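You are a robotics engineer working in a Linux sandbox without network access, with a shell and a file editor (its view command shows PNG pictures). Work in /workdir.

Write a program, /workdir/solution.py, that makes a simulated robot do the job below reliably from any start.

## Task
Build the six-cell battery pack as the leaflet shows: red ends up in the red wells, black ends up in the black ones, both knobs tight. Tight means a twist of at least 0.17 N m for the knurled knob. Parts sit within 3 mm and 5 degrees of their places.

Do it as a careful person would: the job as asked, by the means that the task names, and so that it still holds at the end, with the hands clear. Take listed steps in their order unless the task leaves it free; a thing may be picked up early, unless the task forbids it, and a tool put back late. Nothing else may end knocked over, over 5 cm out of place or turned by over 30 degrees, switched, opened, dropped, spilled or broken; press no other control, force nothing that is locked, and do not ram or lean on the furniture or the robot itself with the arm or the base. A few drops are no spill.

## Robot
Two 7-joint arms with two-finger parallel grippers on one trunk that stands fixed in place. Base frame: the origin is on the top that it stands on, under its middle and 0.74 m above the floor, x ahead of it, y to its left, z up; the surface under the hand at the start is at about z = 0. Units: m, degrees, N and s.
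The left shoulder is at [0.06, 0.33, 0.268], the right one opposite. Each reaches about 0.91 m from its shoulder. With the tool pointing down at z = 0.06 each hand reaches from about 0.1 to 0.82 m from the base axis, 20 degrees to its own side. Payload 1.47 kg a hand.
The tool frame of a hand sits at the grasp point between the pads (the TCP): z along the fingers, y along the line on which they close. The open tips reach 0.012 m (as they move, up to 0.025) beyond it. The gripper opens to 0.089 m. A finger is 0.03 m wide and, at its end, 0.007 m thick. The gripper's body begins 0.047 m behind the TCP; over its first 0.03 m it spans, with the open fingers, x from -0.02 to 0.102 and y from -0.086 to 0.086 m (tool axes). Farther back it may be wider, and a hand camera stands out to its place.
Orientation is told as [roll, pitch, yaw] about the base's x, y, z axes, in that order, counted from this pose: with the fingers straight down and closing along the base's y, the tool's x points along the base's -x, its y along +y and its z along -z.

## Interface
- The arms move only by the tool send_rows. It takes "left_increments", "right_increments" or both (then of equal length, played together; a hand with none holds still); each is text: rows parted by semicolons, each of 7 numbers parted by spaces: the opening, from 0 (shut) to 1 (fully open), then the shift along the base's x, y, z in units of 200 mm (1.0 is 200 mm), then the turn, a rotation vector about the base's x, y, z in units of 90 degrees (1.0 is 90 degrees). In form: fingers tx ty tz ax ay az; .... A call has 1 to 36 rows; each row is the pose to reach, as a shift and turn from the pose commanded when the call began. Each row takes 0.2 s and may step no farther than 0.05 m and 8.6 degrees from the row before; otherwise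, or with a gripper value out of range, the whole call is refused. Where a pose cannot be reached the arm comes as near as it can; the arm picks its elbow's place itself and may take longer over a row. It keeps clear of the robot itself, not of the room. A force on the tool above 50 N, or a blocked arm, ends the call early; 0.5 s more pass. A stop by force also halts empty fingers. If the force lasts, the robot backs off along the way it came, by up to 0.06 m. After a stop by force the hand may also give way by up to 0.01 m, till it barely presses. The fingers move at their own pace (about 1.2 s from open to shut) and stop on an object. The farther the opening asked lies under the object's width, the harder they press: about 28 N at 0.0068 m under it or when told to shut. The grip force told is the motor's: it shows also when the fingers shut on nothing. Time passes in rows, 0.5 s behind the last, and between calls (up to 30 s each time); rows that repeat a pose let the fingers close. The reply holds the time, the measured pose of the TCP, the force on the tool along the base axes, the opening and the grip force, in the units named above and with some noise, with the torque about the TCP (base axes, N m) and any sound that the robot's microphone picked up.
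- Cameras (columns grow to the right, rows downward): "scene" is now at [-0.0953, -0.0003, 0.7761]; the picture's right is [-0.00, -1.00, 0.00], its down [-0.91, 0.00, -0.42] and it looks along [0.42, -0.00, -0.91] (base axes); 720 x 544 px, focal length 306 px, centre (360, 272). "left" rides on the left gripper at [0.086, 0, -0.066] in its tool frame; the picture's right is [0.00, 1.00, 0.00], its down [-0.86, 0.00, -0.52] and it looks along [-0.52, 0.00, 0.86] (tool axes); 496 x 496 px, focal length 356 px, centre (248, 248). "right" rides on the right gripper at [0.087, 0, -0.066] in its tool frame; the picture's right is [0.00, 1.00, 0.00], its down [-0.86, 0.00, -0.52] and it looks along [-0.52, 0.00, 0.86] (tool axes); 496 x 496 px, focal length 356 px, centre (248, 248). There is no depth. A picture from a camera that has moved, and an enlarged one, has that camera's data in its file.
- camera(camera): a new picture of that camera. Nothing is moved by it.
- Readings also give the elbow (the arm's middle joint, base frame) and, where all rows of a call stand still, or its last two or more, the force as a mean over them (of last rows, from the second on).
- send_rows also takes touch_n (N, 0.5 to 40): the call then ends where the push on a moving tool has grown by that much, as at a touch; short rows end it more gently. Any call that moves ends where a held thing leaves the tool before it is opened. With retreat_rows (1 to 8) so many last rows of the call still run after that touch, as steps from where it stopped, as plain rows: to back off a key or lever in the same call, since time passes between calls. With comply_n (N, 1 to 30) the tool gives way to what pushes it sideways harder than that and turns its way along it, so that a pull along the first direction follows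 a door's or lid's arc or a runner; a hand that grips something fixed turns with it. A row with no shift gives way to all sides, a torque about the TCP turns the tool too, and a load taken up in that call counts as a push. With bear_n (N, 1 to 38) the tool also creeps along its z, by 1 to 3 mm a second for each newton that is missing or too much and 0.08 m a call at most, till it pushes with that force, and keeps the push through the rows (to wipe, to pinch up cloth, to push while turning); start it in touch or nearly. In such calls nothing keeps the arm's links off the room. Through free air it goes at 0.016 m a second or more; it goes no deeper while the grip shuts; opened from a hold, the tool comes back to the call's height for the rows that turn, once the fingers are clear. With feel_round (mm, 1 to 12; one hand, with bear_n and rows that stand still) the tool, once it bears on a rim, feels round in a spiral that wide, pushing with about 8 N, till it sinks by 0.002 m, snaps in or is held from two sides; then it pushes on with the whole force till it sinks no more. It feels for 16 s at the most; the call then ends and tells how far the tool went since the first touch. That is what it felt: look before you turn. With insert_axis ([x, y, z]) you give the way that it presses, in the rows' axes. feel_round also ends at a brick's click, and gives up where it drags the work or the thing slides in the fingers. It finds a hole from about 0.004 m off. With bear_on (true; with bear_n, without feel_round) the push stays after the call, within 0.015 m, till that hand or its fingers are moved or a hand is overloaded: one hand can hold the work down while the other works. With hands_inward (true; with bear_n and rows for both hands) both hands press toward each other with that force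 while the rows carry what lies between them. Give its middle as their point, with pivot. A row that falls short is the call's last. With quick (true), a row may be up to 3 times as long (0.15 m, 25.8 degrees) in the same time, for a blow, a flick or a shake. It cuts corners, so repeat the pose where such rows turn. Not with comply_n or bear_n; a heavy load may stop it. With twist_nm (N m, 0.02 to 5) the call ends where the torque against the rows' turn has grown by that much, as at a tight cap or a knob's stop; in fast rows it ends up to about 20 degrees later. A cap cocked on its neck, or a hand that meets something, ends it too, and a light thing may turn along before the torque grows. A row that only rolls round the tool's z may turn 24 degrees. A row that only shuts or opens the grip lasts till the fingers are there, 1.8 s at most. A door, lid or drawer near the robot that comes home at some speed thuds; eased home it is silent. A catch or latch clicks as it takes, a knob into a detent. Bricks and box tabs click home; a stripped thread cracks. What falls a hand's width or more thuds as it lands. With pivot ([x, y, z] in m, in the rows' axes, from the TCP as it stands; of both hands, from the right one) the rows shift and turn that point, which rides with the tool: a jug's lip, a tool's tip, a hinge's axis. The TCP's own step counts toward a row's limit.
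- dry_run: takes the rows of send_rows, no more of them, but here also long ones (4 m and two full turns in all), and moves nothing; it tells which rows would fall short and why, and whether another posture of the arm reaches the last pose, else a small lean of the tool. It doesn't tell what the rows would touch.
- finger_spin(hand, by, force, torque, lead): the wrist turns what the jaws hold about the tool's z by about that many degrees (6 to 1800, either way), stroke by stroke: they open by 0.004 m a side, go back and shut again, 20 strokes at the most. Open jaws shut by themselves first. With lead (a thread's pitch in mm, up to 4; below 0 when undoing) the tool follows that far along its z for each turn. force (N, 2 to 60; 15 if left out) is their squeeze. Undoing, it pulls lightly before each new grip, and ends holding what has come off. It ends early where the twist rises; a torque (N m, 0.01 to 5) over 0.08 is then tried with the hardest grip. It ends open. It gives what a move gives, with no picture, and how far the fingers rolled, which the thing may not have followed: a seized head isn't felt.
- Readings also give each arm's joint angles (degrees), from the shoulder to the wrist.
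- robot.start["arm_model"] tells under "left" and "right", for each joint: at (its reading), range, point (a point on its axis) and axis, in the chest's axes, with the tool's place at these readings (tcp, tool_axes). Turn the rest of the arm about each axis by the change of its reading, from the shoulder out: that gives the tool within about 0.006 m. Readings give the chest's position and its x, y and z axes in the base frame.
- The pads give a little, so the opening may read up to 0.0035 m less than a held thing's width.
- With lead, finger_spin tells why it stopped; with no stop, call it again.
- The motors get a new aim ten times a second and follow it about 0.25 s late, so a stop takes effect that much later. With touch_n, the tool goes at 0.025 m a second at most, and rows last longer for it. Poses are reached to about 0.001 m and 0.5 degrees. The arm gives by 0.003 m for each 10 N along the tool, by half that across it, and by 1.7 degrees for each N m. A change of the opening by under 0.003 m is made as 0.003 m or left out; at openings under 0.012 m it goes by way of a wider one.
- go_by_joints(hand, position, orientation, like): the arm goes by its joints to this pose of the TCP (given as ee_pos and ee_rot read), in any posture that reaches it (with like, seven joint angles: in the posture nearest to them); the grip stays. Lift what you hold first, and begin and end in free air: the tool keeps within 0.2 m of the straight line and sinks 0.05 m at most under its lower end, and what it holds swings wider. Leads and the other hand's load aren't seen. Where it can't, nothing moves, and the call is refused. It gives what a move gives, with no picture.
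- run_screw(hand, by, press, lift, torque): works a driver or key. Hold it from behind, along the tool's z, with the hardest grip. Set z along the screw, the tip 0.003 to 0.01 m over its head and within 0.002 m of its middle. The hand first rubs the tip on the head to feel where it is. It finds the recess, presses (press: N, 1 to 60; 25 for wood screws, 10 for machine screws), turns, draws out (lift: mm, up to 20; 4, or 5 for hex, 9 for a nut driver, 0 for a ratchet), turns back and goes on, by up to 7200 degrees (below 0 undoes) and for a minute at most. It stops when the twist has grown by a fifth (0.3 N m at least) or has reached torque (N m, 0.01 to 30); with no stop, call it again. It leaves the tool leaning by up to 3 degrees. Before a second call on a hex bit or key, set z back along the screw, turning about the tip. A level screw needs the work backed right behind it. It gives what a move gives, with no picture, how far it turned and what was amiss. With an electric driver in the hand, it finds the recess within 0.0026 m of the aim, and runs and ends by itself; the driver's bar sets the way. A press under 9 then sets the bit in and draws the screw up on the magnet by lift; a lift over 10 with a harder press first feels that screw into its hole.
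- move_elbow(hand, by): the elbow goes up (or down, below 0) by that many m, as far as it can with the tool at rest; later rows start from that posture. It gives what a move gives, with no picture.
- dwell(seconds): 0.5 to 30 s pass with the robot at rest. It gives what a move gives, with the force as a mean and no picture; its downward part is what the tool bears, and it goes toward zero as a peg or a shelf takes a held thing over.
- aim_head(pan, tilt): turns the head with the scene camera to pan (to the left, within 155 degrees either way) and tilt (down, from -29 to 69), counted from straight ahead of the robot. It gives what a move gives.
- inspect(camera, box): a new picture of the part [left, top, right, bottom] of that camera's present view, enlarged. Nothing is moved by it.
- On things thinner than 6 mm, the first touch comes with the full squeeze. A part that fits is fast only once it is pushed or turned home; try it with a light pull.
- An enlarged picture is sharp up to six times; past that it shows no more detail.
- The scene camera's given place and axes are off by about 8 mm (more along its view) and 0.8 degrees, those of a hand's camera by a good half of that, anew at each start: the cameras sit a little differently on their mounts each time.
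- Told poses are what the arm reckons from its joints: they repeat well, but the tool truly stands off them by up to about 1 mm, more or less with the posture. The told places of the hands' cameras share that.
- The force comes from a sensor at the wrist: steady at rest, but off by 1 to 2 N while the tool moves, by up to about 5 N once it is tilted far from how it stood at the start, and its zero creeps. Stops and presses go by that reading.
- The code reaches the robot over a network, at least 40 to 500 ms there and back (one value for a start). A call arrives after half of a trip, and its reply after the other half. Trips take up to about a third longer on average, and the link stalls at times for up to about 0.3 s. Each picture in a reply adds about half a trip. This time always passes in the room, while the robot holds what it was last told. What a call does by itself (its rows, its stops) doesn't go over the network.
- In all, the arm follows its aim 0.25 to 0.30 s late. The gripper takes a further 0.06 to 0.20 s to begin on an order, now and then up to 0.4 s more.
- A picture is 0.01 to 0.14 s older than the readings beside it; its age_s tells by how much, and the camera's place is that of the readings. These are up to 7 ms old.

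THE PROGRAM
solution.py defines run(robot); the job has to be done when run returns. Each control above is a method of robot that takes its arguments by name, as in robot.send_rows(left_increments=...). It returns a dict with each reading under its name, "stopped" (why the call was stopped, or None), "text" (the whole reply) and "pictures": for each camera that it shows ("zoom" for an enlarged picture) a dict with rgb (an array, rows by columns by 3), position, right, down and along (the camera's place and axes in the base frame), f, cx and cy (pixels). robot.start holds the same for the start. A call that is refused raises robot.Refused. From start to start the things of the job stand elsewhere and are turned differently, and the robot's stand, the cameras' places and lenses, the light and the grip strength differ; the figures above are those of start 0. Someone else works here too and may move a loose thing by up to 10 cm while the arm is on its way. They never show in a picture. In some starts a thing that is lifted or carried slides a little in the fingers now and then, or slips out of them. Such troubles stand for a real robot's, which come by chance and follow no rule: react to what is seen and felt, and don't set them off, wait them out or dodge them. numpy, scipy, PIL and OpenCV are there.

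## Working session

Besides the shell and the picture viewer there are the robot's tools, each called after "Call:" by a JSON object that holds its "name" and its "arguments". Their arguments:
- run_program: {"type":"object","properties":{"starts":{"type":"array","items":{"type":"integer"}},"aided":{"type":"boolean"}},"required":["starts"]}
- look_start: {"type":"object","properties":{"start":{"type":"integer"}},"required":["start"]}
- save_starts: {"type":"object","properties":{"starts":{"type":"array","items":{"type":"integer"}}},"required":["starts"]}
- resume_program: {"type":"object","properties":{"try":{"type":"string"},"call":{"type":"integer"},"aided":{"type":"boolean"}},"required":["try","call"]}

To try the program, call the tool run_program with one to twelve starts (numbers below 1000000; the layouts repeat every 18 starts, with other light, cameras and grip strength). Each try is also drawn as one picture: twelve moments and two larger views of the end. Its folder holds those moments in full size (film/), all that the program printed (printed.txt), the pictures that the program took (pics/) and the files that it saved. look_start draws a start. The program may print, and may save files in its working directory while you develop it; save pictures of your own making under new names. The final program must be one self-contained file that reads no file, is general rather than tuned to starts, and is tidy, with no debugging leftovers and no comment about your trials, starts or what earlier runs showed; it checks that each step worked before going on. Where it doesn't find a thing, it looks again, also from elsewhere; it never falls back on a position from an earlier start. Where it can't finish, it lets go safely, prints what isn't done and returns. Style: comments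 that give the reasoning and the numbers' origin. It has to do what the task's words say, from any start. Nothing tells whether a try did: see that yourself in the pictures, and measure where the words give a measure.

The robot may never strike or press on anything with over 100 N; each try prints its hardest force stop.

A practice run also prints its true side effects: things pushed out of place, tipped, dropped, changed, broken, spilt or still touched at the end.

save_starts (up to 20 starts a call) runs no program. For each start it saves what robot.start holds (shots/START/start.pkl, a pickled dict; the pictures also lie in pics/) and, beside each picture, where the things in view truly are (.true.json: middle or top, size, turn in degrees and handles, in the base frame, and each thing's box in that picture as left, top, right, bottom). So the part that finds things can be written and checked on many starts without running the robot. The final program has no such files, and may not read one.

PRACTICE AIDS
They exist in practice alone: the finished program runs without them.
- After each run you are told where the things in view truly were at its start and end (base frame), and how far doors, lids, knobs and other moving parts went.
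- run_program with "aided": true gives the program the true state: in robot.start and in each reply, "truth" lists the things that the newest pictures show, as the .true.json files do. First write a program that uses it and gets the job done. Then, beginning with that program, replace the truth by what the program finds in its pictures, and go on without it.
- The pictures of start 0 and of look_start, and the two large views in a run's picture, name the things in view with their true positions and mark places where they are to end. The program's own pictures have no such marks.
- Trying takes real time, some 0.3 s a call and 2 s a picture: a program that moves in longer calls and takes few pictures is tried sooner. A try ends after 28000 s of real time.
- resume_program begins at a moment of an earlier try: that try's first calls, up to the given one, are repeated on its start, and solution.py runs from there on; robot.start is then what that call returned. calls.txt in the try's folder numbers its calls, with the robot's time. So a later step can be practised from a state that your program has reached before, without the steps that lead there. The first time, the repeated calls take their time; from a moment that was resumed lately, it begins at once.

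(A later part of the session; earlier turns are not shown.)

Call:
{"name": "run_program", "arguments": {"starts": [133,134,135,136,137,138,139,140,141,142,143,144]}}

```text
start 133: the program ran to its end; ended at 2336 s after 1034 calls; force stops 0; side effects: none; picture: runs/042_start133/film.png
truly, at the start (base frame, m): round cell middle [0.256, 0.181, 0.047], turned 35.0 degrees; round cell middle [0.189, 0.315, 0.01], turned 0.0 degrees; round cell middle [0.285, 0.115, 0.047], turned 10.0 degrees; round cell middle [0.355, 0.21, 0.047], turned 60.0 degrees; round cell middle [0.355, 0.15, 0.047], turned 110.0 degrees; round cell middle [0.377, -0.01, 0.047], turned 138.0 degrees; cell grid middle [0.38, -0.182, 0.019], turned -85.0 degrees; contact bridge middle [0.165, -0.16, 0.011], turned -6.0 degrees; contact bridge middle [0.239, -0.297, 0.018], turned -39.0 degrees; contact bridge middle [0.393, -0.304, 0.018], turned -19.0 degrees; pack cover middle [0.25, -0.18, 0.025], turned -90.0 degrees; knurled knob middle [0.14, 0.232, 0.007], turned -110.0 degrees; knurled knob middle [0.247, 0.102, 0.019], turned 6.0 degrees; pack leaflet middle [0.553, 0.006, 0.133], turned -93.0 degrees; cell carrier middle [0.27, -0.023, 0.063], turned -90.0 degrees; pack kit board middle [0.3, -0.03, 0.017], turned -90.0 degrees
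truly, at the end (base frame, m): round cell middle [0.282, -0.03, 0.051], turned 141.0 degrees; round cell middle [0.257, -0.055, 0.051], turned -114.0 degrees; round cell middle [0.282, -0.055, 0.051], turned 34.0 degrees; round cell middle [0.282, -0.005, 0.051], turned 82.0 degrees; round cell middle [0.257, -0.03, 0.051], turned 141.0 degrees; round cell middle [0.258, -0.005, 0.051], turned 169.0 degrees; cell grid middle [0.27, -0.03, 0.083], turned -90.0 degrees; contact bridge middle [0.27, -0.055, 0.092], turned -90.0 degrees; pack cover middle [0.269, -0.03, 0.104], turned -90.0 degrees; knurled knob middle [0.27, -0.078, 0.116], turned -27.0 degrees; knurled knob middle [0.27, 0.018, 0.115], turned 66.0 degrees; ball bearing middle [0.245, -0.66, 0.023], turned -90.0 degrees; brass spacer middle [0.34, -0.66, 0.024], turned -90.0 degrees; motor jig middle [0.28, -0.8, 0.043], turned -90.0 degrees; stator parts board middle [0.3, -0.61, 0.017], turned -90.0 degrees; wound stator middle [0.331, -0.581, 0.025], turned -55.0 degrees
Trying again: the right arm was stopped on its way: stopped in row 5 (right hand): the held thing left the tool; the commanded pose is now the measured one.
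Trying again: the right arm was stopped: stopped in row 5 (right hand): the held thing left the tool; the commanded pose is now the measured one.
Trying again: the left arm was stopped: stopped in row 4 (left hand): the held thing left the tool; the commanded pose is now the measured one.
Trying again: the left arm did not get freely to a pose.
The pack is built and both knobs are tight.

start 134: the program ran to its end; ended at 1709 s after 839 calls; force stops 0; side effects: none; picture: runs/042_start134/film.png
truly, at the start (base frame, m): round cell middle [0.295, 0.116, 0.047], turned 162.0 degrees; round cell middle [0.238, 0.18, 0.047], turned -41.0 degrees; round cell middle [0.335, 0.165, 0.047], turned 10.0 degrees; round cell middle [0.405, 0.26, 0.047], turned 60.0 degrees; round cell middle [0.405, 0.2, 0.047], turned 110.0 degrees; round cell middle [0.386, -0.015, 0.047], turned 151.0 degrees; cell grid middle [0.391, -0.116, 0.019], turned -118.0 degrees; contact bridge middle [0.219, -0.275, 0.014], turned 65.0 degrees; contact bridge middle [0.348, -0.223, 0.018], turned 13.0 degrees; contact bridge middle [0.416, -0.285, 0.018], turned 172.0 degrees; pack cover middle [0.3, -0.13, 0.025], turned -90.0 degrees; knurled knob middle [0.363, 0.301, 0.019], turned -11.0 degrees; knurled knob middle [0.232, 0.1, 0.019], turned 42.0 degrees; pack leaflet middle [0.603, 0.002, 0.133], turned -86.0 degrees; cell carrier middle [0.32, 0.027, 0.063], turned -90.0 degrees; pack kit board middle [0.35, 0.02, 0.017], turned -90.0 degrees
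truly, at the end (base frame, m): round cell middle [0.307, -0.005, 0.051], turned -112.0 degrees; round cell middle [0.332, 0.045, 0.051], turned -61.0 degrees; round cell middle [0.332, -0.005, 0.051], turned -85.0 degrees; round cell middle [0.307, 0.02, 0.051], turned -5.0 degrees; round cell middle [0.307, 0.045, 0.051], turned 85.0 degrees; cell grid middle [0.32, 0.02, 0.083], turned -90.0 degrees; pack cover middle [0.32, 0.02, 0.104], turned -90.0 degrees; knurled knob middle [0.319, 0.068, 0.115], turned 3.0 degrees; knurled knob middle [0.32, -0.028, 0.115], turned 26.0 degrees; motor jig middle [0.33, -0.75, 0.043], turned -90.0 degrees; ball bearing middle [0.295, -0.61, 0.023], turned -90.0 degrees; blue plug middle [0.412, 0.698, 0.008], turned -180.0 degrees; brass spacer middle [0.39, -0.61, 0.024], turned -90.0 degrees; stator parts board middle [0.35, -0.56, 0.017], turned -90.0 degrees; ball bearing middle [0.295, -0.505, 0.023], turned -90.0 degrees; wound stator middle [0.381, -0.531, 0.025], turned -55.0 degrees
Trying again: the right arm was stopped: stopped in row 3 (right hand): the held thing left the tool; the commanded pose is now the measured one.
Trying again: the left arm was stopped on its way: stopped in row 6 (left hand): the held thing left the tool; the commanded pose is now the measured one.
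The pack is built and both knobs are tight.

start 135: the program ran to its end; ended at 1627 s after 717 calls; force stops 0; side effects: none; picture: runs/042_start135/film.png
truly, at the start (base frame, m): round cell middle [0.448, 0.292, 0.047], turned 144.0 degrees; round cell middle [0.255, 0.096, 0.047], turned 55.0 degrees; round cell middle [0.335, 0.165, 0.047], turned 10.0 degrees; round cell middle [0.405, 0.26, 0.047], turned 60.0 degrees; round cell middle [0.405, 0.2, 0.047], turned 110.0 degrees; round cell middle [0.446, 0.02, 0.047], turned 40.0 degrees; cell grid middle [0.405, -0.13, 0.019], turned -90.0 degrees; contact bridge middle [0.278, -0.295, 0.016], turned -5.0 degrees; contact bridge middle [0.328, -0.237, 0.018], turned -31.0 degrees; contact bridge middle [0.451, -0.304, 0.011], turned 75.0 degrees; pack cover middle [0.3, -0.13, 0.025], turned -90.0 degrees; knurled knob middle [0.347, 0.125, 0.019], turned 162.0 degrees; knurled knob middle [0.222, -0.043, 0.013], turned -159.0 degrees; pack leaflet middle [0.598, 0.013, 0.133], turned -91.0 degrees; cell carrier middle [0.32, 0.027, 0.063], turned -90.0 degrees; pack kit board middle [0.35, 0.02, 0.017], turned -90.0 degrees
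truly, at the end (base frame, m): round cell middle [0.332, 0.02, 0.051], turned 40.0 degrees; round cell middle [0.307, -0.005, 0.051], turned -26.0 degrees; round cell middle [0.333, -0.005, 0.051], turned -139.0 degrees; round cell middle [0.307, 0.02, 0.051], turned -118.0 degrees; round cell middle [0.332, 0.045, 0.051], turned -25.0 degrees; round cell middle [0.307, 0.045, 0.051], turned -28.0 degrees; cell grid middle [0.32, 0.02, 0.083], turned -90.0 degrees; pack cover middle [0.319, 0.021, 0.104], turned -90.0 degrees; knurled knob middle [0.319, 0.068, 0.115], turned 69.0 degrees; knurled knob middle [0.32, -0.028, 0.115], turned -89.0 degrees; motor jig middle [0.33, -0.75, 0.043], turned -90.0 degrees; ball bearing middle [0.295, -0.61, 0.023], turned -90.0 degrees; brass spacer middle [0.39, -0.61, 0.024], turned -90.0 degrees; blue plug middle [0.412, 0.698, 0.008], turned -180.0 degrees; stator parts board middle [0.35, -0.56, 0.017], turned -90.0 degrees; ball bearing middle [0.295, -0.505, 0.023], turned -90.0 degrees
The pack is built and both knobs are tight.

start 136: the program ran to its end; ended at 1647 s after 803 calls; force stops 0; side effects: none; picture: runs/042_start136/film.png
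truly, at the start (base frame, m): round cell middle [0.24, 0.316, 0.047], turned -133.0 degrees; round cell middle [0.269, 0.121, 0.047], turned 42.0 degrees; round cell middle [0.335, 0.165, 0.047], turned 10.0 degrees; round cell middle [0.405, 0.26, 0.047], turned 60.0 degrees; round cell middle [0.405, 0.2, 0.047], turned 110.0 degrees; round cell middle [0.38, 0.006, 0.047], turned -116.0 degrees; cell grid middle [0.405, -0.13, 0.019], turned -90.0 degrees; contact bridge middle [0.256, -0.017, 0.018], turned -47.0 degrees; contact bridge middle [0.212, -0.212, 0.011], turned 177.0 degrees; contact bridge middle [0.356, -0.253, 0.018], turned 81.0 degrees; pack cover middle [0.3, -0.13, 0.025], turned -90.0 degrees; knurled knob middle [0.222, 0.229, 0.014], turned -142.0 degrees; knurled knob middle [0.427, 0.313, 0.019], turned 76.0 degrees; pack leaflet middle [0.598, 0.029, 0.133], turned -89.0 degrees; cell carrier middle [0.32, 0.027, 0.063], turned -90.0 degrees; pack kit board middle [0.35, 0.02, 0.017], turned -90.0 degrees
truly, at the end (base frame, m): round cell middle [0.308, -0.005, 0.051], turned -176.0 degrees; round cell middle [0.332, 0.045, 0.051], turned -8.0 degrees; round cell middle [0.307, 0.02, 0.051], turned 35.0 degrees; round cell middle [0.332, -0.005, 0.051], turned 98.0 degrees; round cell middle [0.307, 0.045, 0.051], turned 161.0 degrees; cell grid middle [0.32, 0.02, 0.083], turned -90.0 degrees; pack cover middle [0.32, 0.02, 0.104], turned -90.0 degrees; knurled knob middle [0.32, -0.028, 0.115], turned 4.0 degrees; knurled knob middle [0.32, 0.068, 0.115], turned 72.0 degrees; motor jig middle [0.33, -0.75, 0.043], turned -90.0 degrees; ball bearing middle [0.295, -0.61, 0.023], turned -90.0 degrees; brass spacer middle [0.39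, -0.61, 0.024], turned -90.0 degrees; blue plug middle [0.412, 0.698, 0.008], turned -180.0 degrees; green plug middle [0.252, 0.89, 0.006], turned -180.0 degrees; stator parts board middle [0.35, -0.56, 0.017], turned -90.0 degrees; ball bearing middle [0.295, -0.505, 0.023], turned -90.0 degrees
The pack is built and both knobs are tight.

start 137: the program ran to its end; ended at 2294 s after 1327 calls; force stops 0; side effects: none; picture: runs/042_start137/film.png
truly, at the start (base frame, m): round cell middle [0.206, 0.372, 0.011], turned 38.0 degrees; round cell middle [0.242, 0.032, 0.047], turned 111.0 degrees; round cell middle [0.335, 0.165, 0.047], turned 10.0 degrees; round cell middle [0.405, 0.26, 0.047], turned 60.0 degrees; round cell middle [0.405, 0.2, 0.047], turned 110.0 degrees; round cell middle [0.421, 0.036, 0.047], turned 79.0 degrees; cell grid middle [0.42, -0.157, 0.019], turned 94.0 degrees; contact bridge middle [0.225, -0.139, 0.016], turned -113.0 degrees; contact bridge middle [0.33, -0.229, 0.018], turned 16.0 degrees; contact bridge middle [0.378, -0.282, 0.018], turned 4.0 degrees; pack cover middle [0.3, -0.13, 0.025], turned -90.0 degrees; knurled knob middle [0.316, 0.116, 0.019], turned -103.0 degrees; knurled knob middle [0.222, 0.242, 0.013], turned 111.0 degrees; pack leaflet middle [0.608, 0.009, 0.133], turned -88.0 degrees; cell carrier middle [0.32, 0.027, 0.063], turned -90.0 degrees; pack kit board middle [0.35, 0.02, 0.017], turned -90.0 degrees
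truly, at the end (base frame, m): round cell middle [0.307, -0.005, 0.051], turned 165.0 degrees; round cell middle [0.333, 0.045, 0.051], turned -94.0 degrees; round cell middle [0.308, 0.021, 0.051], turned -28.0 degrees; round cell middle [0.308, 0.046, 0.051], turned -6.0 degrees; cell grid middle [0.32, 0.02, 0.083], turned -90.0 degrees; pack cover middle [0.32, 0.021, 0.104], turned -90.0 degrees; knurled knob middle [0.32, 0.068, 0.115], turned -147.0 degrees; knurled knob middle [0.096, 0.227, 0.012], turned -155.0 degrees; motor jig middle [0.33, -0.75, 0.043], turned -90.0 degrees; ball bearing middle [0.295, -0.61, 0.023], turned -90.0 degrees; brass spacer middle [0.39, -0.61, 0.024], turned -90.0 degrees; blue plug middle [0.412, 0.698, 0.008], turned -180.0 degrees; green plug middle [0.252, 0.89, 0.006], turned -180.0 degrees; stator parts board middle [0.35, -0.56, 0.017], turned -90.0 degrees; ball bearing middle [0.295, -0.505, 0.023], turned -90.0 degrees; wound stator middle [0.381, -0.531, 0.025], turned -55.0 degrees
Trying again: the left arm was stopped on its way: stopped in row 5 (left hand): the held thing left the tool; the commanded pose is now the measured one.
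Trying again: the left arm was stopped on its way: stopped in row 4 (left hand): the held thing left the tool; the commanded pose is now the measured one.
Trying again: the left arm did not get freely to a pose.
Trying again: the left arm did not get freely to a pose.
Trying again: the left arm did not get freely to a pose.
Trying again: the left arm did not get freely to a pose.
Trying again: the left arm did not get freely to a pose.
Trying again: the left arm did not get freely to a pose.
Trying again: the left arm did not get freely to a pose.
Trying again: the left arm did not get freely to a pose.
Trying again: the left arm did not get freely to a pose.
Trying again: the left arm did not get freely to a pose.
Trying again: the left arm did not get freely to a pose.
Trying again: the left arm did not get freely to a pose.
Trying again: the left arm did not get freely to a pose.
Trying again: the left arm did not get freely to a pose.
Trying again: the left arm did not get freely to a pose.
Trying again: the left arm did not get freely to a pose.
Trying again: the left arm did not get freely to a pose.
Trying again: the left arm did not get freely to a pose.
Trying again: the left arm did not get freely to a pose.
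Trying again: the left arm did not get freely to a pose.
Trying again: the left arm did not get freely to a pose.
Trying again: the left arm did not get freely to a pose.
Trying again: the left arm did not get freely to a pose.
Trying again: the left arm did not get freely to a pose.
Trying again: the left arm did not get freely to a pose.
Trying again: the left arm did not get freely to a pose.
Stopped: a knob could not be put in.
Not done: knob 2

start 138: the program ran to its end; ended at 1707 s after 809 calls; force stops 0; side effects: none; picture: runs/042_start138/film.png
truly, at the start (base frame, m): round cell middle [0.241, 0.025, 0.047], turned -102.0 degrees; round cell middle [0.194, 0.107, 0.01], turned -93.0 degrees; round cell middle [0.335, 0.115, 0.047], turned 10.0 degrees; round cell middle [0.405, 0.21, 0.047], turned 60.0 degrees; round cell middle [0.405, 0.15, 0.047], turned 110.0 degrees; round cell middle [0.439, -0.204, 0.047], turned 27.0 degrees; cell grid middle [0.414, -0.017, 0.019], turned 96.0 degrees; contact bridge middle [0.265, -0.355, 0.011], turned 96.0 degrees; contact bridge middle [0.385, -0.321, 0.018], turned 118.0 degrees; contact bridge middle [0.419, -0.261, 0.018], turned -8.0 degrees; pack cover middle [0.3, -0.18, 0.025], turned -90.0 degrees; knurled knob middle [0.279, 0.091, 0.019], turned -115.0 degrees; knurled knob middle [0.265, 0.187, 0.019], turned -74.0 degrees; cell carrier middle [0.32, -0.023, 0.063], turned -90.0 degrees; pack leaflet middle [0.598, 0.044, 0.133], turned -87.0 degrees; pack kit board middle [0.35, -0.03, 0.017], turned -90.0 degrees
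truly, at the end (base frame, m): round cell middle [0.307, -0.054, 0.051], turned -104.0 degrees; round cell middle [0.308, -0.03, 0.051], turned 61.0 degrees; round cell middle [0.332, -0.055, 0.051], turned 109.0 degrees; round cell middle [0.308, -0.004, 0.051], turned 125.0 degrees; cell grid middle [0.32, -0.029, 0.083], turned 89.0 degrees; contact bridge middle [0.321, -0.053, 0.092], turned -91.0 degrees; pack cover middle [0.32, -0.029, 0.104], turned -90.0 degrees; knurled knob middle [0.32, -0.078, 0.115], turned 50.0 degrees; knurled knob middle [0.32, 0.018, 0.115], turned 40.0 degrees; ball bearing middle [0.295, -0.66, 0.023], turned -90.0 degrees; yellow plug middle [0.332, 0.72, 0.006], turned -180.0 degrees; motor jig middle [0.33, -0.8, 0.043], turned -90.0 degrees; brass spacer middle [0.39, -0.66, 0.024], turned -90.0 degrees; stator parts board middle [0.35, -0.61, 0.017], turned -90.0 degrees; ball bearing middle [0.295, -0.555, 0.023], turned -90.0 degrees; blue plug middle [0.412, 0.648, 0.008], turned -180.0 degrees
Trying again: the left arm was stopped: stopped in row 4 (left hand): the held thing left the tool; the commanded pose is now the measured one.
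The pack is built and both knobs are tight.

start 139: the program ran to its end; ended at 1658 s after 769 calls; force stops 0; side effects: none; picture: runs/042_start139/film.png
truly, at the start (base frame, m): round cell middle [0.257, 0.252, 0.047], turned -49.0 degrees; round cell middle [0.241, -0.128, 0.047], turned -74.0 degrees; round cell middle [0.335, 0.115, 0.047], turned 10.0 degrees; round cell middle [0.405, 0.21, 0.047], turned 60.0 degrees; round cell middle [0.405, 0.15, 0.047], turned 110.0 degrees; round cell middle [0.369, -0.241, 0.047], turned 0.0 degrees; cell grid middle [0.412, -0.128, 0.019], turned -59.0 degrees; contact bridge middle [0.272, -0.325, 0.018], turned -58.0 degrees; contact bridge middle [0.247, 0.015, 0.018], turned 15.0 degrees; contact bridge middle [0.437, -0.284, 0.018], turned -21.0 degrees; pack cover middle [0.3, -0.18, 0.025], turned -90.0 degrees; knurled knob middle [0.265, 0.205, 0.019], turned -90.0 degrees; knurled knob middle [0.303, 0.288, 0.013], turned 109.0 degrees; cell carrier middle [0.32, -0.024, 0.063], turned -90.0 degrees; pack kit board middle [0.35, -0.03, 0.017], turned -90.0 degrees; pack leaflet middle [0.612, -0.093, 0.133], turned -88.0 degrees
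truly, at the end (base frame, m): round cell middle [0.307, -0.055, 0.051], turned -7.0 degrees; round cell middle [0.308, -0.005, 0.051], turned -116.0 degrees; round cell middle [0.307, -0.03, 0.051], turned -122.0 degrees; round cell middle [0.332, -0.005, 0.051], turned -79.0 degrees; round cell middle [0.332, -0.055, 0.051], turned -10.0 degrees; cell grid middle [0.32, -0.03, 0.083], turned 90.0 degrees; pack cover middle [0.32, -0.03, 0.104], turned -90.0 degrees; knurled knob middle [0.32, 0.018, 0.115], turned -162.0 degrees; knurled knob middle [0.32, -0.078, 0.115], turned 10.0 degrees; ball bearing middle [0.295, -0.66, 0.023], turned -90.0 degrees; motor jig middle [0.33, -0.8, 0.043], turned -90.0 degrees; yellow plug middle [0.332, 0.72, 0.006], turned 180.0 degrees; brass spacer middle [0.39, -0.66, 0.024], turned -90.0 degrees; stator parts board middle [0.35, -0.61, 0.017], turned -90.0 degrees; ball bearing middle [0.295, -0.555, 0.023], turned -90.0 degrees; blue plug middle [0.412, 0.648, 0.008], turned 180.0 degrees
Trying again: the left arm was stopped: stopped in row 4 (left hand): the held thing left the tool; the commanded pose is now the measured one.
Trying again: the right arm was stopped on its way: stopped in row 6 (right hand): the held thing left the tool; the commanded pose is now the measured one.
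The pack is built and both knobs are tight.

start 140: the program ran to its end; ended at 1545 s after 713 calls; force stops 0; side effects: none; picture: runs/042_start140/film.png
truly, at the start (base frame, m): round cell middle [0.187, 0.258, 0.047], turned -69.0 degrees; round cell middle [0.207, 0.118, 0.047], turned -132.0 degrees; round cell middle [0.285, 0.165, 0.047], turned 10.0 degrees; round cell middle [0.355, 0.26, 0.047], turned 60.0 degrees; round cell middle [0.355, 0.2, 0.047], turned 110.0 degrees; round cell middle [0.388, 0.07, 0.047], turned 176.0 degrees; cell grid middle [0.355, -0.13, 0.019], turned -90.0 degrees; contact bridge middle [0.389, -0.235, 0.018], turned 146.0 degrees; contact bridge middle [0.307, -0.291, 0.016], turned 5.0 degrees; contact bridge middle [0.318, -0.229, 0.018], turned 82.0 degrees; pack cover middle [0.25, -0.13, 0.025], turned -90.0 degrees; knurled knob middle [0.194, -0.004, 0.019], turned 145.0 degrees; knurled knob middle [0.188, 0.051, 0.019], turned 32.0 degrees; pack leaflet middle [0.549, -0.035, 0.133], turned -94.0 degrees; cell carrier middle [0.27, 0.027, 0.063], turned -90.0 degrees; pack kit board middle [0.3, 0.02, 0.017], turned -90.0 degrees
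truly, at the end (base frame, m): round cell middle [0.257, -0.005, 0.051], turned -89.0 degrees; round cell middle [0.282, -0.006, 0.051], turned -176.0 degrees; round cell middle [0.258, 0.02, 0.051], turned -127.0 degrees; round cell middle [0.283, 0.045, 0.051], turned -58.0 degrees; round cell middle [0.257, 0.045, 0.051], turned 135.0 degrees; cell grid middle [0.27, 0.02, 0.083], turned -91.0 degrees; pack cover middle [0.269, 0.019, 0.104], turned -91.0 degrees; knurled knob middle [0.269, -0.028, 0.115], turned -155.0 degrees; knurled knob middle [0.27, 0.068, 0.115], turned -171.0 degrees; motor jig middle [0.28, -0.75, 0.043], turned -90.0 degrees; ball bearing middle [0.245, -0.61, 0.023], turned -90.0 degrees; blue plug middle [0.362, 0.698, 0.008], turned 180.0 degrees; brass spacer middle [0.34, -0.61, 0.024], turned -90.0 degrees; axle collar middle [0.245, -0.895, 0.022], turned -90.0 degrees; stator parts board middle [0.3, -0.56, 0.017], turned -90.0 degrees; wound stator middle [0.331, -0.531, 0.025], turned -55.0 degrees
The pack is built and both knobs are tight.

start 141: the program ran to its end; ended at 1690 s after 721 calls; force stops 0; side effects: none; picture: runs/042_start141/film.png
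truly, at the start (base frame, m): round cell middle [0.305, 0.24, 0.047], turned 89.0 degrees; round cell middle [0.302, 0.185, 0.047], turned -164.0 degrees; round cell middle [0.335, 0.115, 0.047], turned 10.0 degrees; round cell middle [0.405, 0.21, 0.047], turned 60.0 degrees; round cell middle [0.405, 0.15, 0.047], turned 110.0 degrees; round cell middle [0.431, -0.044, 0.047], turned 100.0 degrees; cell grid middle [0.405, -0.18, 0.019], turned -90.0 degrees; contact bridge middle [0.432, -0.348, 0.014], turned -124.0 degrees; contact bridge middle [0.285, -0.324, 0.018], turned 134.0 degrees; contact bridge middle [0.232, -0.141, 0.018], turned -27.0 degrees; pack cover middle [0.3, -0.18, 0.025], turned -90.0 degrees; knurled knob middle [0.393, 0.296, 0.012], turned -4.0 degrees; knurled knob middle [0.255, -0.058, 0.019], turned 132.0 degrees; pack leaflet middle [0.604, 0.038, 0.133], turned -88.0 degrees; cell carrier middle [0.32, -0.023, 0.063], turned -90.0 degrees; pack kit board middle [0.35, -0.03, 0.017], turned -90.0 degrees
truly, at the end (base frame, m): round cell middle [0.308, -0.005, 0.051], turned 64.0 degrees; round cell middle [0.307, -0.055, 0.051], turned -145.0 degrees; round cell middle [0.333, -0.055, 0.051], turned 11.0 degrees; round cell middle [0.333, -0.005, 0.051], turned 53.0 degrees; round cell middle [0.308, -0.03, 0.051], turned 124.0 degrees; round cell middle [0.333, -0.03, 0.051], turned -178.0 degrees; cell grid middle [0.32, -0.03, 0.083], turned -91.0 degrees; pack cover middle [0.32, -0.03, 0.104], turned -91.0 degrees; knurled knob middle [0.32, -0.078, 0.115], turned 155.0 degrees; knurled knob middle [0.32, 0.018, 0.115], turned 50.0 degrees; ball bearing middle [0.295, -0.66, 0.023], turned -90.0 degrees; yellow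 plug middle [0.332, 0.72, 0.006], turned -180.0 degrees; motor jig middle [0.33, -0.8, 0.043], turned -90.0 degrees; brass spacer middle [0.39, -0.66, 0.024], turned -90.0 degrees; stator parts board middle [0.35, -0.61, 0.017], turned -90.0 degrees; ball bearing middle [0.295, -0.555, 0.023], turned -90.0 degrees
The pack is built and both knobs are tight.

start 142: the program ran to its end; ended at 1539 s after 763 calls; force stops 0; side effects: none; picture: runs/042_start142/film.png
truly, at the start (base frame, m): round cell middle [0.29, 0.263, 0.047], turned -150.0 degrees; round cell middle [0.333, 0.064, 0.047], turned -80.0 degrees; round cell middle [0.335, 0.115, 0.047], turned 10.0 degrees; round cell middle [0.405, 0.21, 0.047], turned 60.0 degrees; round cell middle [0.405, 0.15, 0.047], turned 110.0 degrees; round cell middle [0.39, 0.056, 0.047], turned 116.0 degrees; cell grid middle [0.405, -0.18, 0.019], turned -90.0 degrees; contact bridge middle [0.274, -0.319, 0.018], turned -119.0 degrees; contact bridge middle [0.376, -0.314, 0.018], turned 110.0 degrees; contact bridge middle [0.226, -0.228, 0.016], turned -125.0 degrees; pack cover middle [0.3, -0.18, 0.025], turned -90.0 degrees; knurled knob middle [0.222, 0.201, 0.013], turned 118.0 degrees; knurled knob middle [0.29, 0.108, 0.019], turned -136.0 degrees; cell carrier middle [0.32, -0.023, 0.063], turned -90.0 degrees; pack leaflet middle [0.589, -0.16, 0.133], turned -91.0 degrees; pack kit board middle [0.35, -0.03, 0.017], turned -90.0 degrees
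truly, at the end (base frame, m): round cell middle [0.332, -0.03, 0.051], turned -112.0 degrees; round cell middle [0.307, -0.054, 0.051], turned -41.0 degrees; round cell middle [0.333, -0.005, 0.051], turned 41.0 degrees; round cell middle [0.308, -0.03, 0.051], turned 47.0 degrees; round cell middle [0.332, -0.055, 0.051], turned 108.0 degrees; round cell middle [0.308, -0.005, 0.051], turned 71.0 degrees; cell grid middle [0.32, -0.029, 0.083], turned -91.0 degrees; pack cover middle [0.32, -0.03, 0.104], turned -91.0 degrees; knurled knob middle [0.319, -0.078, 0.115], turned -13.0 degrees; knurled knob middle [0.32, 0.018, 0.115], turned 38.0 degrees; ball bearing middle [0.295, -0.66, 0.023], turned -90.0 degrees; motor jig middle [0.33, -0.8, 0.043], turned -90.0 degrees; brass spacer middle [0.39, -0.66, 0.024], turned -90.0 degrees; stator parts board middle [0.35, -0.61, 0.017], turned -90.0 degrees; ball bearing middle [0.295, -0.555, 0.023], turned -90.0 degrees; blue plug middle [0.412, 0.648, 0.008], turned -180.0 degrees
The pack is built and both knobs are tight.

start 143: the program ran to its end; ended at 1954 s after 1003 calls; force stops 0; side effects: none; picture: runs/042_start143/film.png
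truly, at the start (base frame, m): round cell middle [0.301, 0.385, 0.047], turned -173.0 degrees; round cell middle [0.245, 0.224, 0.047], turned -19.0 degrees; round cell middle [0.335, 0.265, 0.047], turned 10.0 degrees; round cell middle [0.405, 0.36, 0.047], turned 60.0 degrees; round cell middle [0.405, 0.3, 0.047], turned 110.0 degrees; round cell middle [0.418, 0.084, 0.047], turned 89.0 degrees; cell grid middle [0.4, -0.068, 0.019], turned -166.0 degrees; contact bridge middle [0.24, 0.017, 0.018], turned -20.0 degrees; contact bridge middle [0.277, -0.141, 0.018], turned 129.0 degrees; contact bridge middle [0.433, -0.156, 0.018], turned 117.0 degrees; pack cover middle [0.3, -0.03, 0.025], turned -90.0 degrees; knurled knob middle [0.284, 0.276, 0.019], turned 69.0 degrees; knurled knob middle [0.407, 0.425, 0.019], turned -2.0 degrees; cell carrier middle [0.32, 0.127, 0.063], turned -90.0 degrees; pack kit board middle [0.35, 0.12, 0.017], turned -90.0 degrees; pack leaflet middle [0.588, 0.152, 0.133], turned -91.0 degrees
truly, at the end (base frame, m): round cell middle [0.332, 0.095, 0.051], turned 61.0 degrees; round cell middle [0.332, 0.119, 0.051], turned 127.0 degrees; round cell middle [0.308, 0.12, 0.051], turned -4.0 degrees; round cell middle [0.307, 0.095, 0.051], turned 61.0 degrees; round cell middle [0.308, 0.145, 0.051], turned 34.0 degrees; cell grid middle [0.32, 0.12, 0.083], turned 90.0 degrees; contact bridge middle [0.319, 0.094, 0.092], turned 90.0 degrees; pack cover middle [0.32, 0.119, 0.104], turned -90.0 degrees; knurled knob middle [0.32, 0.168, 0.115], turned 34.0 degrees; knurled knob middle [0.32, 0.072, 0.115], turned 162.0 degrees; axle collar middle [0.295, -0.795, 0.022], turned -90.0 degrees; rotor bell middle [0.385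, -0.8, 0.033], turned -90.0 degrees; motor jig middle [0.33, -0.65, 0.043], turned -90.0 degrees; rotor parts board middle [0.35, -0.84, 0.017], turned -90.0 degrees; ball bearing middle [0.295, -0.51, 0.023], turned -90.0 degrees; brass spacer middle [0.39, -0.51, 0.024], turned -90.0 degrees
Trying again: the cell does not sit in the fingers as it should.
The pack is built and both knobs are tight.

start 144: the program ran to its end; ended at 2007 s after 899 calls; force stops 0; side effects: none; picture: runs/042_start144/film.png
truly, at the start (base frame, m): round cell middle [0.143, 0.077, 0.01], turned -93.0 degrees; round cell middle [0.138, 0.167, 0.011], turned -92.0 degrees; round cell middle [0.285, 0.165, 0.047], turned 10.0 degrees; round cell middle [0.355, 0.26, 0.047], turned 60.0 degrees; round cell middle [0.355, 0.2, 0.047], turned 110.0 degrees; round cell middle [0.379, 0.112, 0.047], turned -93.0 degrees; cell grid middle [0.371, 0.0, 0.019], turned -86.0 degrees; contact bridge middle [0.267, -0.296, 0.016], turned 17.0 degrees; contact bridge middle [0.177, -0.078, 0.016], turned -52.0 degrees; contact bridge middle [0.385, -0.252, 0.018], turned -160.0 degrees; pack cover middle [0.25, -0.13, 0.025], turned -90.0 degrees; knurled knob middle [0.255, 0.29, 0.019], turned 110.0 degrees; knurled knob middle [0.397, 0.282, 0.019], turned -172.0 degrees; pack leaflet middle [0.552, 0.001, 0.133], turned -92.0 degrees; cell carrier middle [0.27, 0.027, 0.063], turned -90.0 degrees; pack kit board middle [0.3, 0.02, 0.017], turned -90.0 degrees
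truly, at the end (base frame, m): round cell middle [0.257, -0.006, 0.051], turned -46.0 degrees; round cell middle [0.281, -0.005, 0.051], turned -104.0 degrees; round cell middle [0.257, 0.02, 0.051], turned -54.0 degrees; round cell middle [0.257, 0.044, 0.051], turned 119.0 degrees; cell grid middle [0.269, 0.02, 0.083], turned -90.0 degrees; pack cover middle [0.269, 0.019, 0.104], turned -90.0 degrees; knurled knob middle [0.27, 0.068, 0.115], turned -173.0 degrees; knurled knob middle [0.27, -0.028, 0.115], turned 56.0 degrees; motor jig middle [0.28, -0.75, 0.043], turned -90.0 degrees; ball bearing middle [0.245, -0.61, 0.023], turned -90.0 degrees; blue plug middle [0.362, 0.698, 0.008], turned -180.0 degrees; brass spacer middle [0.34, -0.61, 0.024], turned -90.0 degrees; axle collar middle [0.245, -0.895, 0.022], turned -90.0 degrees; stator parts board middle [0.3, -0.56, 0.017], turned -90.0 degrees; wound stator middle [0.331, -0.531, 0.025], turned -55.0 degrees; motor leaflet middle [0.569, -0.75, 0.133], turned -90.0 degrees
Trying again: the left arm was stopped: stopped in row 5 (left hand): the held thing left the tool; the commanded pose is now the measured one.
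The pack is built and both knobs are tight.
```

```bash
cd /workdir; ls runs/042_start137 | head; tail -60 runs/042_start137/calls.txt | cut -c1-220
```

```text
calls.txt
film
film.png
pics
printed.txt
solution.py
1268 2196.1 s send_rows
1269 2198.4 s send_rows
1270 2200.7 s send_rows
1271 2201.5 s send_rows
1272 2201.6 s inspect
1273 2204.1 s send_rows
1274 2206.0 s send_rows
1275 2208.2 s send_rows
1276 2210.5 s send_rows
1277 2212.7 s send_rows
1278 2214.9 s send_rows
1279 2217.0 s send_rows
1280 2218.2 s go_by_joints
1281 2218.4 s inspect
1282 2218.5 s inspect
1283 2218.7 s inspect
1284 2222.1 s send_rows
1285 2224.3 s send_rows
1286 2226.7 s send_rows
1287 2227.5 s send_rows
1288 2227.6 s inspect
1289 2230.0 s send_rows
1290 2231.8 s send_rows
1291 2234.1 s send_rows
1292 2236.3 s send_rows
1293 2238.6 s send_rows
1294 2240.8 s send_rows
1295 2242.8 s send_rows
1296 2244.1 s go_by_joints
1297 2244.1 s inspect
1298 2244.3 s inspect
1299 2244.4 s inspect
1300 2247.7 s send_rows
1301 2249.9 s send_rows
1302 2252.2 s send_rows
1303 2253.0 s send_rows
1304 2253.1 s inspect
1305 2255.4 s send_rows
1306 2257.3 s send_rows
1307 2259.5 s send_rows
1308 2262.0 s send_rows
1309 2264.4 s send_rows
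1310 2266.6 s send_rows
1311 2268.7 s send_rows
1312 2268.8 s inspect
1313 2268.9 s inspect
1314 2269.1 s inspect
1315 2272.2 s send_rows
1316 2274.4 s send_rows
1317 2276.7 s send_rows
1318 2277.5 s send_rows
1319 2277.6 s inspect
1320 2279.9 s send_rows
1321 2281.8 s send_rows
1322 2284.2 s send_rows
1323 2286.4 s send_rows
1324 2288.7 s send_rows
1325 2290.9 s send_rows
1326 2292.9 s send_rows
1327 2294.1 s go_by_joints
```

View /workdir/runs/042_start137/film.png

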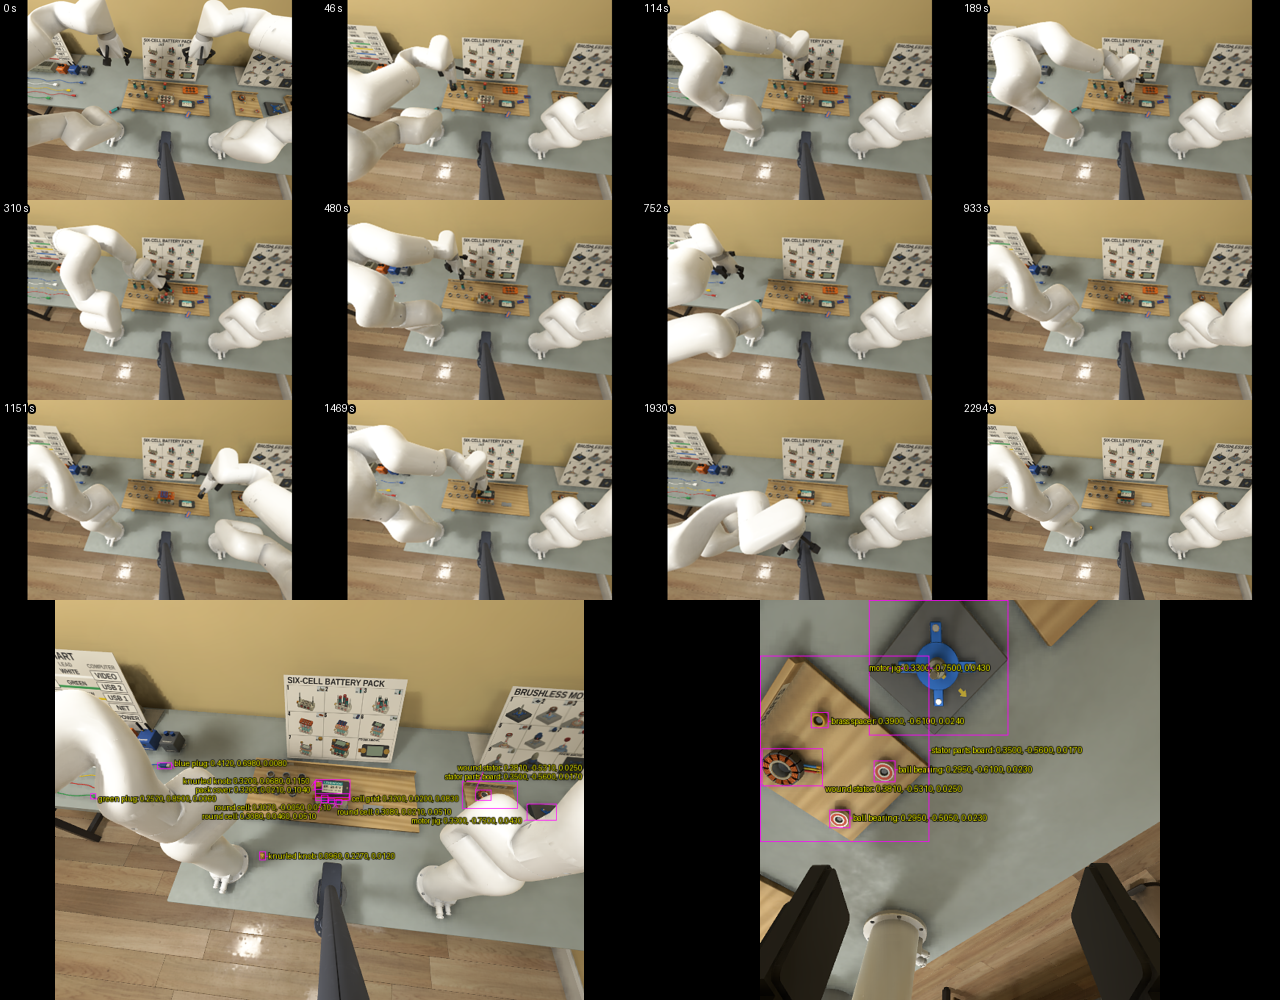

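```bash
cd /workdir && cat dev/x_resume.py | head -70; cat build.py; ls runs/042_start137/pics | tail -8; grep -n "^\(8[0-9][0-9]\|9[0-4][0-9]\) " runs/042_start137/calls.txt | awk '{printf "%s:%s:%s ", $1,$2,$4}' | sed 's/[0-9]*:\([0-9]*:[0-9.]*\):send_rows/\1/g' | cut -c1-3000
```

```text
S={'mount': {'right': [[0.9999945187655691, -0.0012725733022582045, 0.00305663148056332, 0.0024609012380588935], [0.0012618999009173647, 0.9999931092707878, 0.0034912776433232815, 0.001596395639708592], [-0.00306105332486324, -0.0034874013438496673, 0.9999892339342515, 0.005045408272857543], [0.0, 0.0, 0.0, 1.0]], 'scene': [[0.9999576868315504, -0.005033745898657233, 0.007699736925645726, 0.005879021030468747], [0.005011185628849911, 0.9999831029436028, 0.0029464972218714255, -0.006618856177709187], [-0.007714438741062655, -0.0029077877352104873, 0.9999660155252268, 0.009023587941740185], [0.0, 0.0, 0.0, 1.0]], 'left': [[0.9999580642199689, 0.009123149451141727, 0.0007987149343337629, -0.00046951082459403826], [-0.009121108145476179, 0.9999552186058542, -0.0025231268533365742, 0.0020454040893376213], [-0.0008216980301325677, 0.0025157358787505062, 0.9999964979365363, -0.006518086366556652], [0.0, 0.0, 0.0, 1.0]]}, 'white': {'right': [0.03963962197303772, -0.23422133922576904], 'scene': [0.04302893579006195, -0.1852976679801941], 'left': [0.04475003480911255, -0.20568597316741943]}, 'board': [[-9.965187689742194e-05, 0.9999999950347518, 0.0, 0.27053910615701127], [-0.9999999950347518, -9.965187689742194e-05, 0.0, 0.020669708926388447], [0.0, 0.0, 1.0, 0.038], [0.0, 0.0, 0.0, 1.0]], 'carrier': [[-9.965187689742194e-05, 0.9999999950347518, 0.0, 0.27053910615701127], [-0.9999999950347518, -9.965187689742194e-05, 0.0, 0.020669708926388447], [0.0, 0.0, 1.0, 0.038], [0.0, 0.0, 0.0, 1.0]], 'loose':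 [('knob', [[0.9995509175006444, -0.029966036167957396, 3.008463697124866e-11, 0.19449927641750733], [0.029966036167957396, 0.9995509175006442, 3.5498668000764205e-11, -0.0033682057462203494], [-3.1134877638453874e-11, -3.4581209880279144e-11, 0.9999999999999998, 0.018621210532016517], [0.0, 0.0, 0.0, 1.0]]), ('knob', [[0.9991337736360736, -0.04161372826052056, 3.1886802726960756e-10, 0.18831979681688749], [0.041613728260520566, 0.9991337736360735, -3.218884266855015e-10, 0.05185644394976109], [-3.0519683569102865e-10, 3.3487888696797924e-10, 1.0000000000000004, 0.018871643037535732], [0.0, 0.0, 0.0, 1.0]]), ('cover', [[0.49760950590165104, 0.8674006327235827, 0.0009602015641610008, 0.331002806360984], [0.8674010786589325, -0.49760866035057505, -0.00099492985903059, -0.11923100274921405], [-0.00038519817522984133, 0.0013279664280422267, -0.9999990440633088, 0.017013612976393668], [0.0, 0.0, 0.0, 1.0]])], 'built': [('cell', [[-0.8648746901625903, 0.5019553098756984, 0.005712898017166025, 0.2582525439110036], [-0.5019583665356461, -0.8648912181505664, 0.000989459900019152, 0.045737538316421446], [0.005437699975960376, -0.0020118781324240213, 0.9999831917414167, 0.051511152755782226], [0.0, 0.0, 0.0, 1.0]]), ('cell', [[0.8666715397520425, 0.49886980359799643, -0.0030596146686179358, 0.28322619996007864], [-0.4988782900689324, 0.8666653069574307, -0.00342014828332358, 0.020969630520462603], [0.0009454531835715622, 0.004490520513038292, 0.9999894706164656, 0.051830303962813046], [0.0, 0.0, 0.0, 1.0]]), ('cell', [[0.9667666632279305, -0.25541625431888754, -0.011169418106786141, 0.25821852805745366], [0.25545879043384856, 0.9668166098409462, 0.0025395522706877405, -0.003936169928757936], [0.010150136019272971, -0.005308480514235216, 0.9999343952347179, 0.051430481128365416], [0.0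, 0.0, 0.0, 1.0]]), ('cell', [[0.2576025333747081, -0.9662170809607667, -0.008092419822741224, 0.28280651399197926], [-0.9661885766708707, -0.25767203930165694, 0.009206219248002063, 0.04577186941697507], [-0.01098039660710026, 0.00544725818926915, -0.9999248763125013, 0.05159911692508619], [0.0, 0.0, 0.0, 1.0]]), ('cell', [[0.2591428408113275, 0.9657990716351968, -0.00878301114807473, 0.258235045087676], [0.9658094417958538, -0.259053040774372, 0.010180579724762016, 0.020760526608507638], [0.007557128701819288, -0.011120939445189847, -0.999909603170027, 0.05150436263132052], [0.0, 0.0, 0.0, 1.0]]), ('cell', [[0.9650294935564065, 0.26199110982834023, -0.008873270940376253, 0.28310374605316907], [0.2619177154420302, -0.9650515831530118, -0.00863436109362242, -0.0041623000604215366], [-0.010825290014332491, 0.006008346260160081, -0.9999233534983191, 0.051654953521337886], [0.0, 0.0, 0.0, 1.0]]), ('grid', [[0.0019425259042576918, -0.9999761211119599, 0.006632028271184929, 0.27042679318214097], [0.9999975819773912, 0.0019356455614679346, -0.0010437028460696196, 0.020759865915914923], [0.0010308406675195612, 0.006634039654605465, 0.999977463188735, 0.08239805163609541], [0.0, 0.0, 0.0, 1.0]]), ('bridge', [[0.0034478662917776857, -0.999837290023069, -0.01770609209732836, 0.27108109643038664], [0.9999917130301277, 0.003408988202880923, 0.0022254596162679884, 0.0456236120216537], [-0.002164737652706249, -0.017713618454671242, 0.999840758137083, 0.09302616686231764], [0.0, 0.0, 0.0, 1.0]]), ('bridge', [[0.015436656438173536, 0.9998626035798008, -0.006040165612873862, 0.27113807184691746], [-0.9989672437309374, 0.015680449552948176, 0.042644688466791585, 0.021305948767746132], [0.042733541751439896, 0.005375636189196199, 0.9990720429202975, 0.09295087630105116], [0.0, 0.0, 0.0, 1.0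]]), ('bridge', [[0.002846272685352003, 0.9999483404778182, -0.00975782288518054, 0.2715411954275431], [-0.9999948838081304, 0.0028603789745490376, 0.001431988019001913, -0.002963194482574656], [0.0014598251146032235, 0.009753697133902187, 0.9999513659687933, 0.0929184789964803], [0.0, 0.0, 0.0, 1.0]])], 'red': [True, False, False, True, True, False]}
_init=Job.__init__
def _init2(self,robot):
    robot.start['pictures']={s:robot.camera(camera=s)['pictures'][s] for s in('left','right')}
    _init(self,robot)
def _build(self):
    K={k.name:k for k in KINDS}; w=self.world=World(np.array(S['board']),[h.chain.shoulder for h in self.hands]); w.carrier=np.array(S['carrier'])
    for h in self.hands: h.mount,h.white,h.asked=np.array(S['mount'][h.side]),np.array(S['white'][h.side]),h.opening
    self.head_mount,self.head_white,self.red_wells=np.array(S['mount']['scene']),np.array(S['white']['scene']),S['red']
    self.head_look(); self.steps=self.leaflet()
    w.loose=[Part(K[k],np.array(T)) for k,T in S['loose']+S['built']]
    for p in w.loose[len(S['loose']):]: self.accept(p,[s for st in self.steps for s in st if s.part is None])
    todo=[st for st in self.steps if any(s.part is None for s in st)]
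    for step in todo[:STEPS]: self.do_step(step)
Job.__init__=_init2; Job.build=_build; STEPS=1
import glob,sys,re
mode=sys.argv[1] if len(sys.argv)>1 else 'dev'
files=sorted(glob.glob('/workdir/src/*.py'))
src='\n\n\n'.join(open(f).read().strip('\n') for f in files)+'\n'
if mode=='final':
    src=''.join(l for l in src.splitlines(True) if not l.rstrip().endswith('# DEV'))
else:
    src+='\n\n'+open('/workdir/dev/pre.py').read()
    for extra in sys.argv[2:]: src+='\n\n'+open(extra).read()
compile(src,'solution.py','exec')
open('/workdir/solution.py','w').write(src); print(mode,len(src.splitlines()),'lines')
985_zoom.json
985_zoom.png
986_zoom.json
986_zoom.png
987_zoom.json
987_zoom.png
992_zoom.json
992_zoom.png
800:1305.6 801:1308.0 802:1310.0 803:1312.9 804:804:1313.0:inspect 805:1315.1 806:1316.9 807:1318.1 808:808:1318.2:inspect 809:1320.6 810:1322.1 811:1323.1 812:812:1323.2:inspect 813:813:1323.4:inspect 814:1324.8 815:1329.5 816:1331.0 817:1332.4 818:818:1332.5:inspect 819:1335.1 820:1337.3 821:1339.6 822:1340.8 823:1343.0 824:1345.4 825:1347.8 826:1348.8 827:827:1348.9:inspect 828:1351.3 829:829:1352.3:move_elbow 830:1354.5 831:831:1355.4:move_elbow 832:1356.7 833:833:1356.8:inspect 834:834:1357.8:move_elbow 835:1360.1 836:1362.3 837:1364.7 838:1366.2 839:839:1367.4:go_by_joints 840:840:1367.5:inspect 841:841:1367.7:inspect 842:842:1367.8:inspect 843:1371.2 844:1373.5 845:1375.7 846:1376.5 847:847:1376.6:inspect 848:1379.0 849:1381.2 850:1382.5 851:851:1382.6:inspect 852:852:1383.4:dry_run 853:853:1383.5:dry_run 854:1385.8 855:855:1387.2:move_elbow 856:856:1388.2:move_elbow 857:1389.6 858:1393.3 859:859:1393.4:inspect 860:1395.5 861:1397.2 862:1398.6 863:863:1398.7:inspect 864:1401.1 865:1402.1 866:866:1402.2:inspect 867:867:1402.4:inspect 868:1403.8 869:1405.2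 870:1406.5 871:1411.9 872:1415.4 873:1416.6 874:1417.9 875:1419.1 876:876:1469.2:finger_spin 877:1470.3 878:878:1521.5:finger_spin 879:879:1570.0:finger_spin 880:1571.4 881:881:1571.5:inspect 882:1574.1 883:1575.0 884:884:1575.1:inspect 885:1577.4 886:1579.7 887:1580.9 888:888:1581.0:inspect 889:1587.2 890:1589.6 891:1591.2 892:892:1592.5:go_by_joints 893:893:1592.6:dry_run 894:894:1592.7:dry_run 895:895:1593.9:dry_run 896:896:1594.1:dry_run 897:1596.3 898:1598.6 899:1600.4 900:1603.7 901:901:1603.8:inspect 902:1605.2 903:1607.8 904:1609.7 905:1611.3 906:906:1611.4:inspect 907:1613.0 908:1615.2 909:909:1615.2:inspect 910:1617.6 911:1619.4 912:912:1619.5:inspect 913:1621.9 914:1624.1 915:1626.4 916:1627.6 917:917:1627.7:inspect 918:1631.3 919:1633.5 920:1635.8 921:1637.8 922:922:1639.3:go_by_joints 923:923:1639.6:inspect 924:924:1639.8:inspect 925:925:1640.0:inspect 926:1643.2 927:1645.5 928:1647.7 929:1648.5 930:930:1648.6:inspect 931:1651.0 932:1652.8 933:1655.1 934:1657.3 935:1659.6 936:1661.8 937:1663.8 938:938:1664.0:inspect 939:939:1664.1:inspect 940:940:1664.2:inspect 941:1667.6 942:1669.8 943:1672.0 944:1672.9 945:945:1673.0:inspect 946:1675.3 947:1677.2 948:1679.4 949:1681.7 
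```

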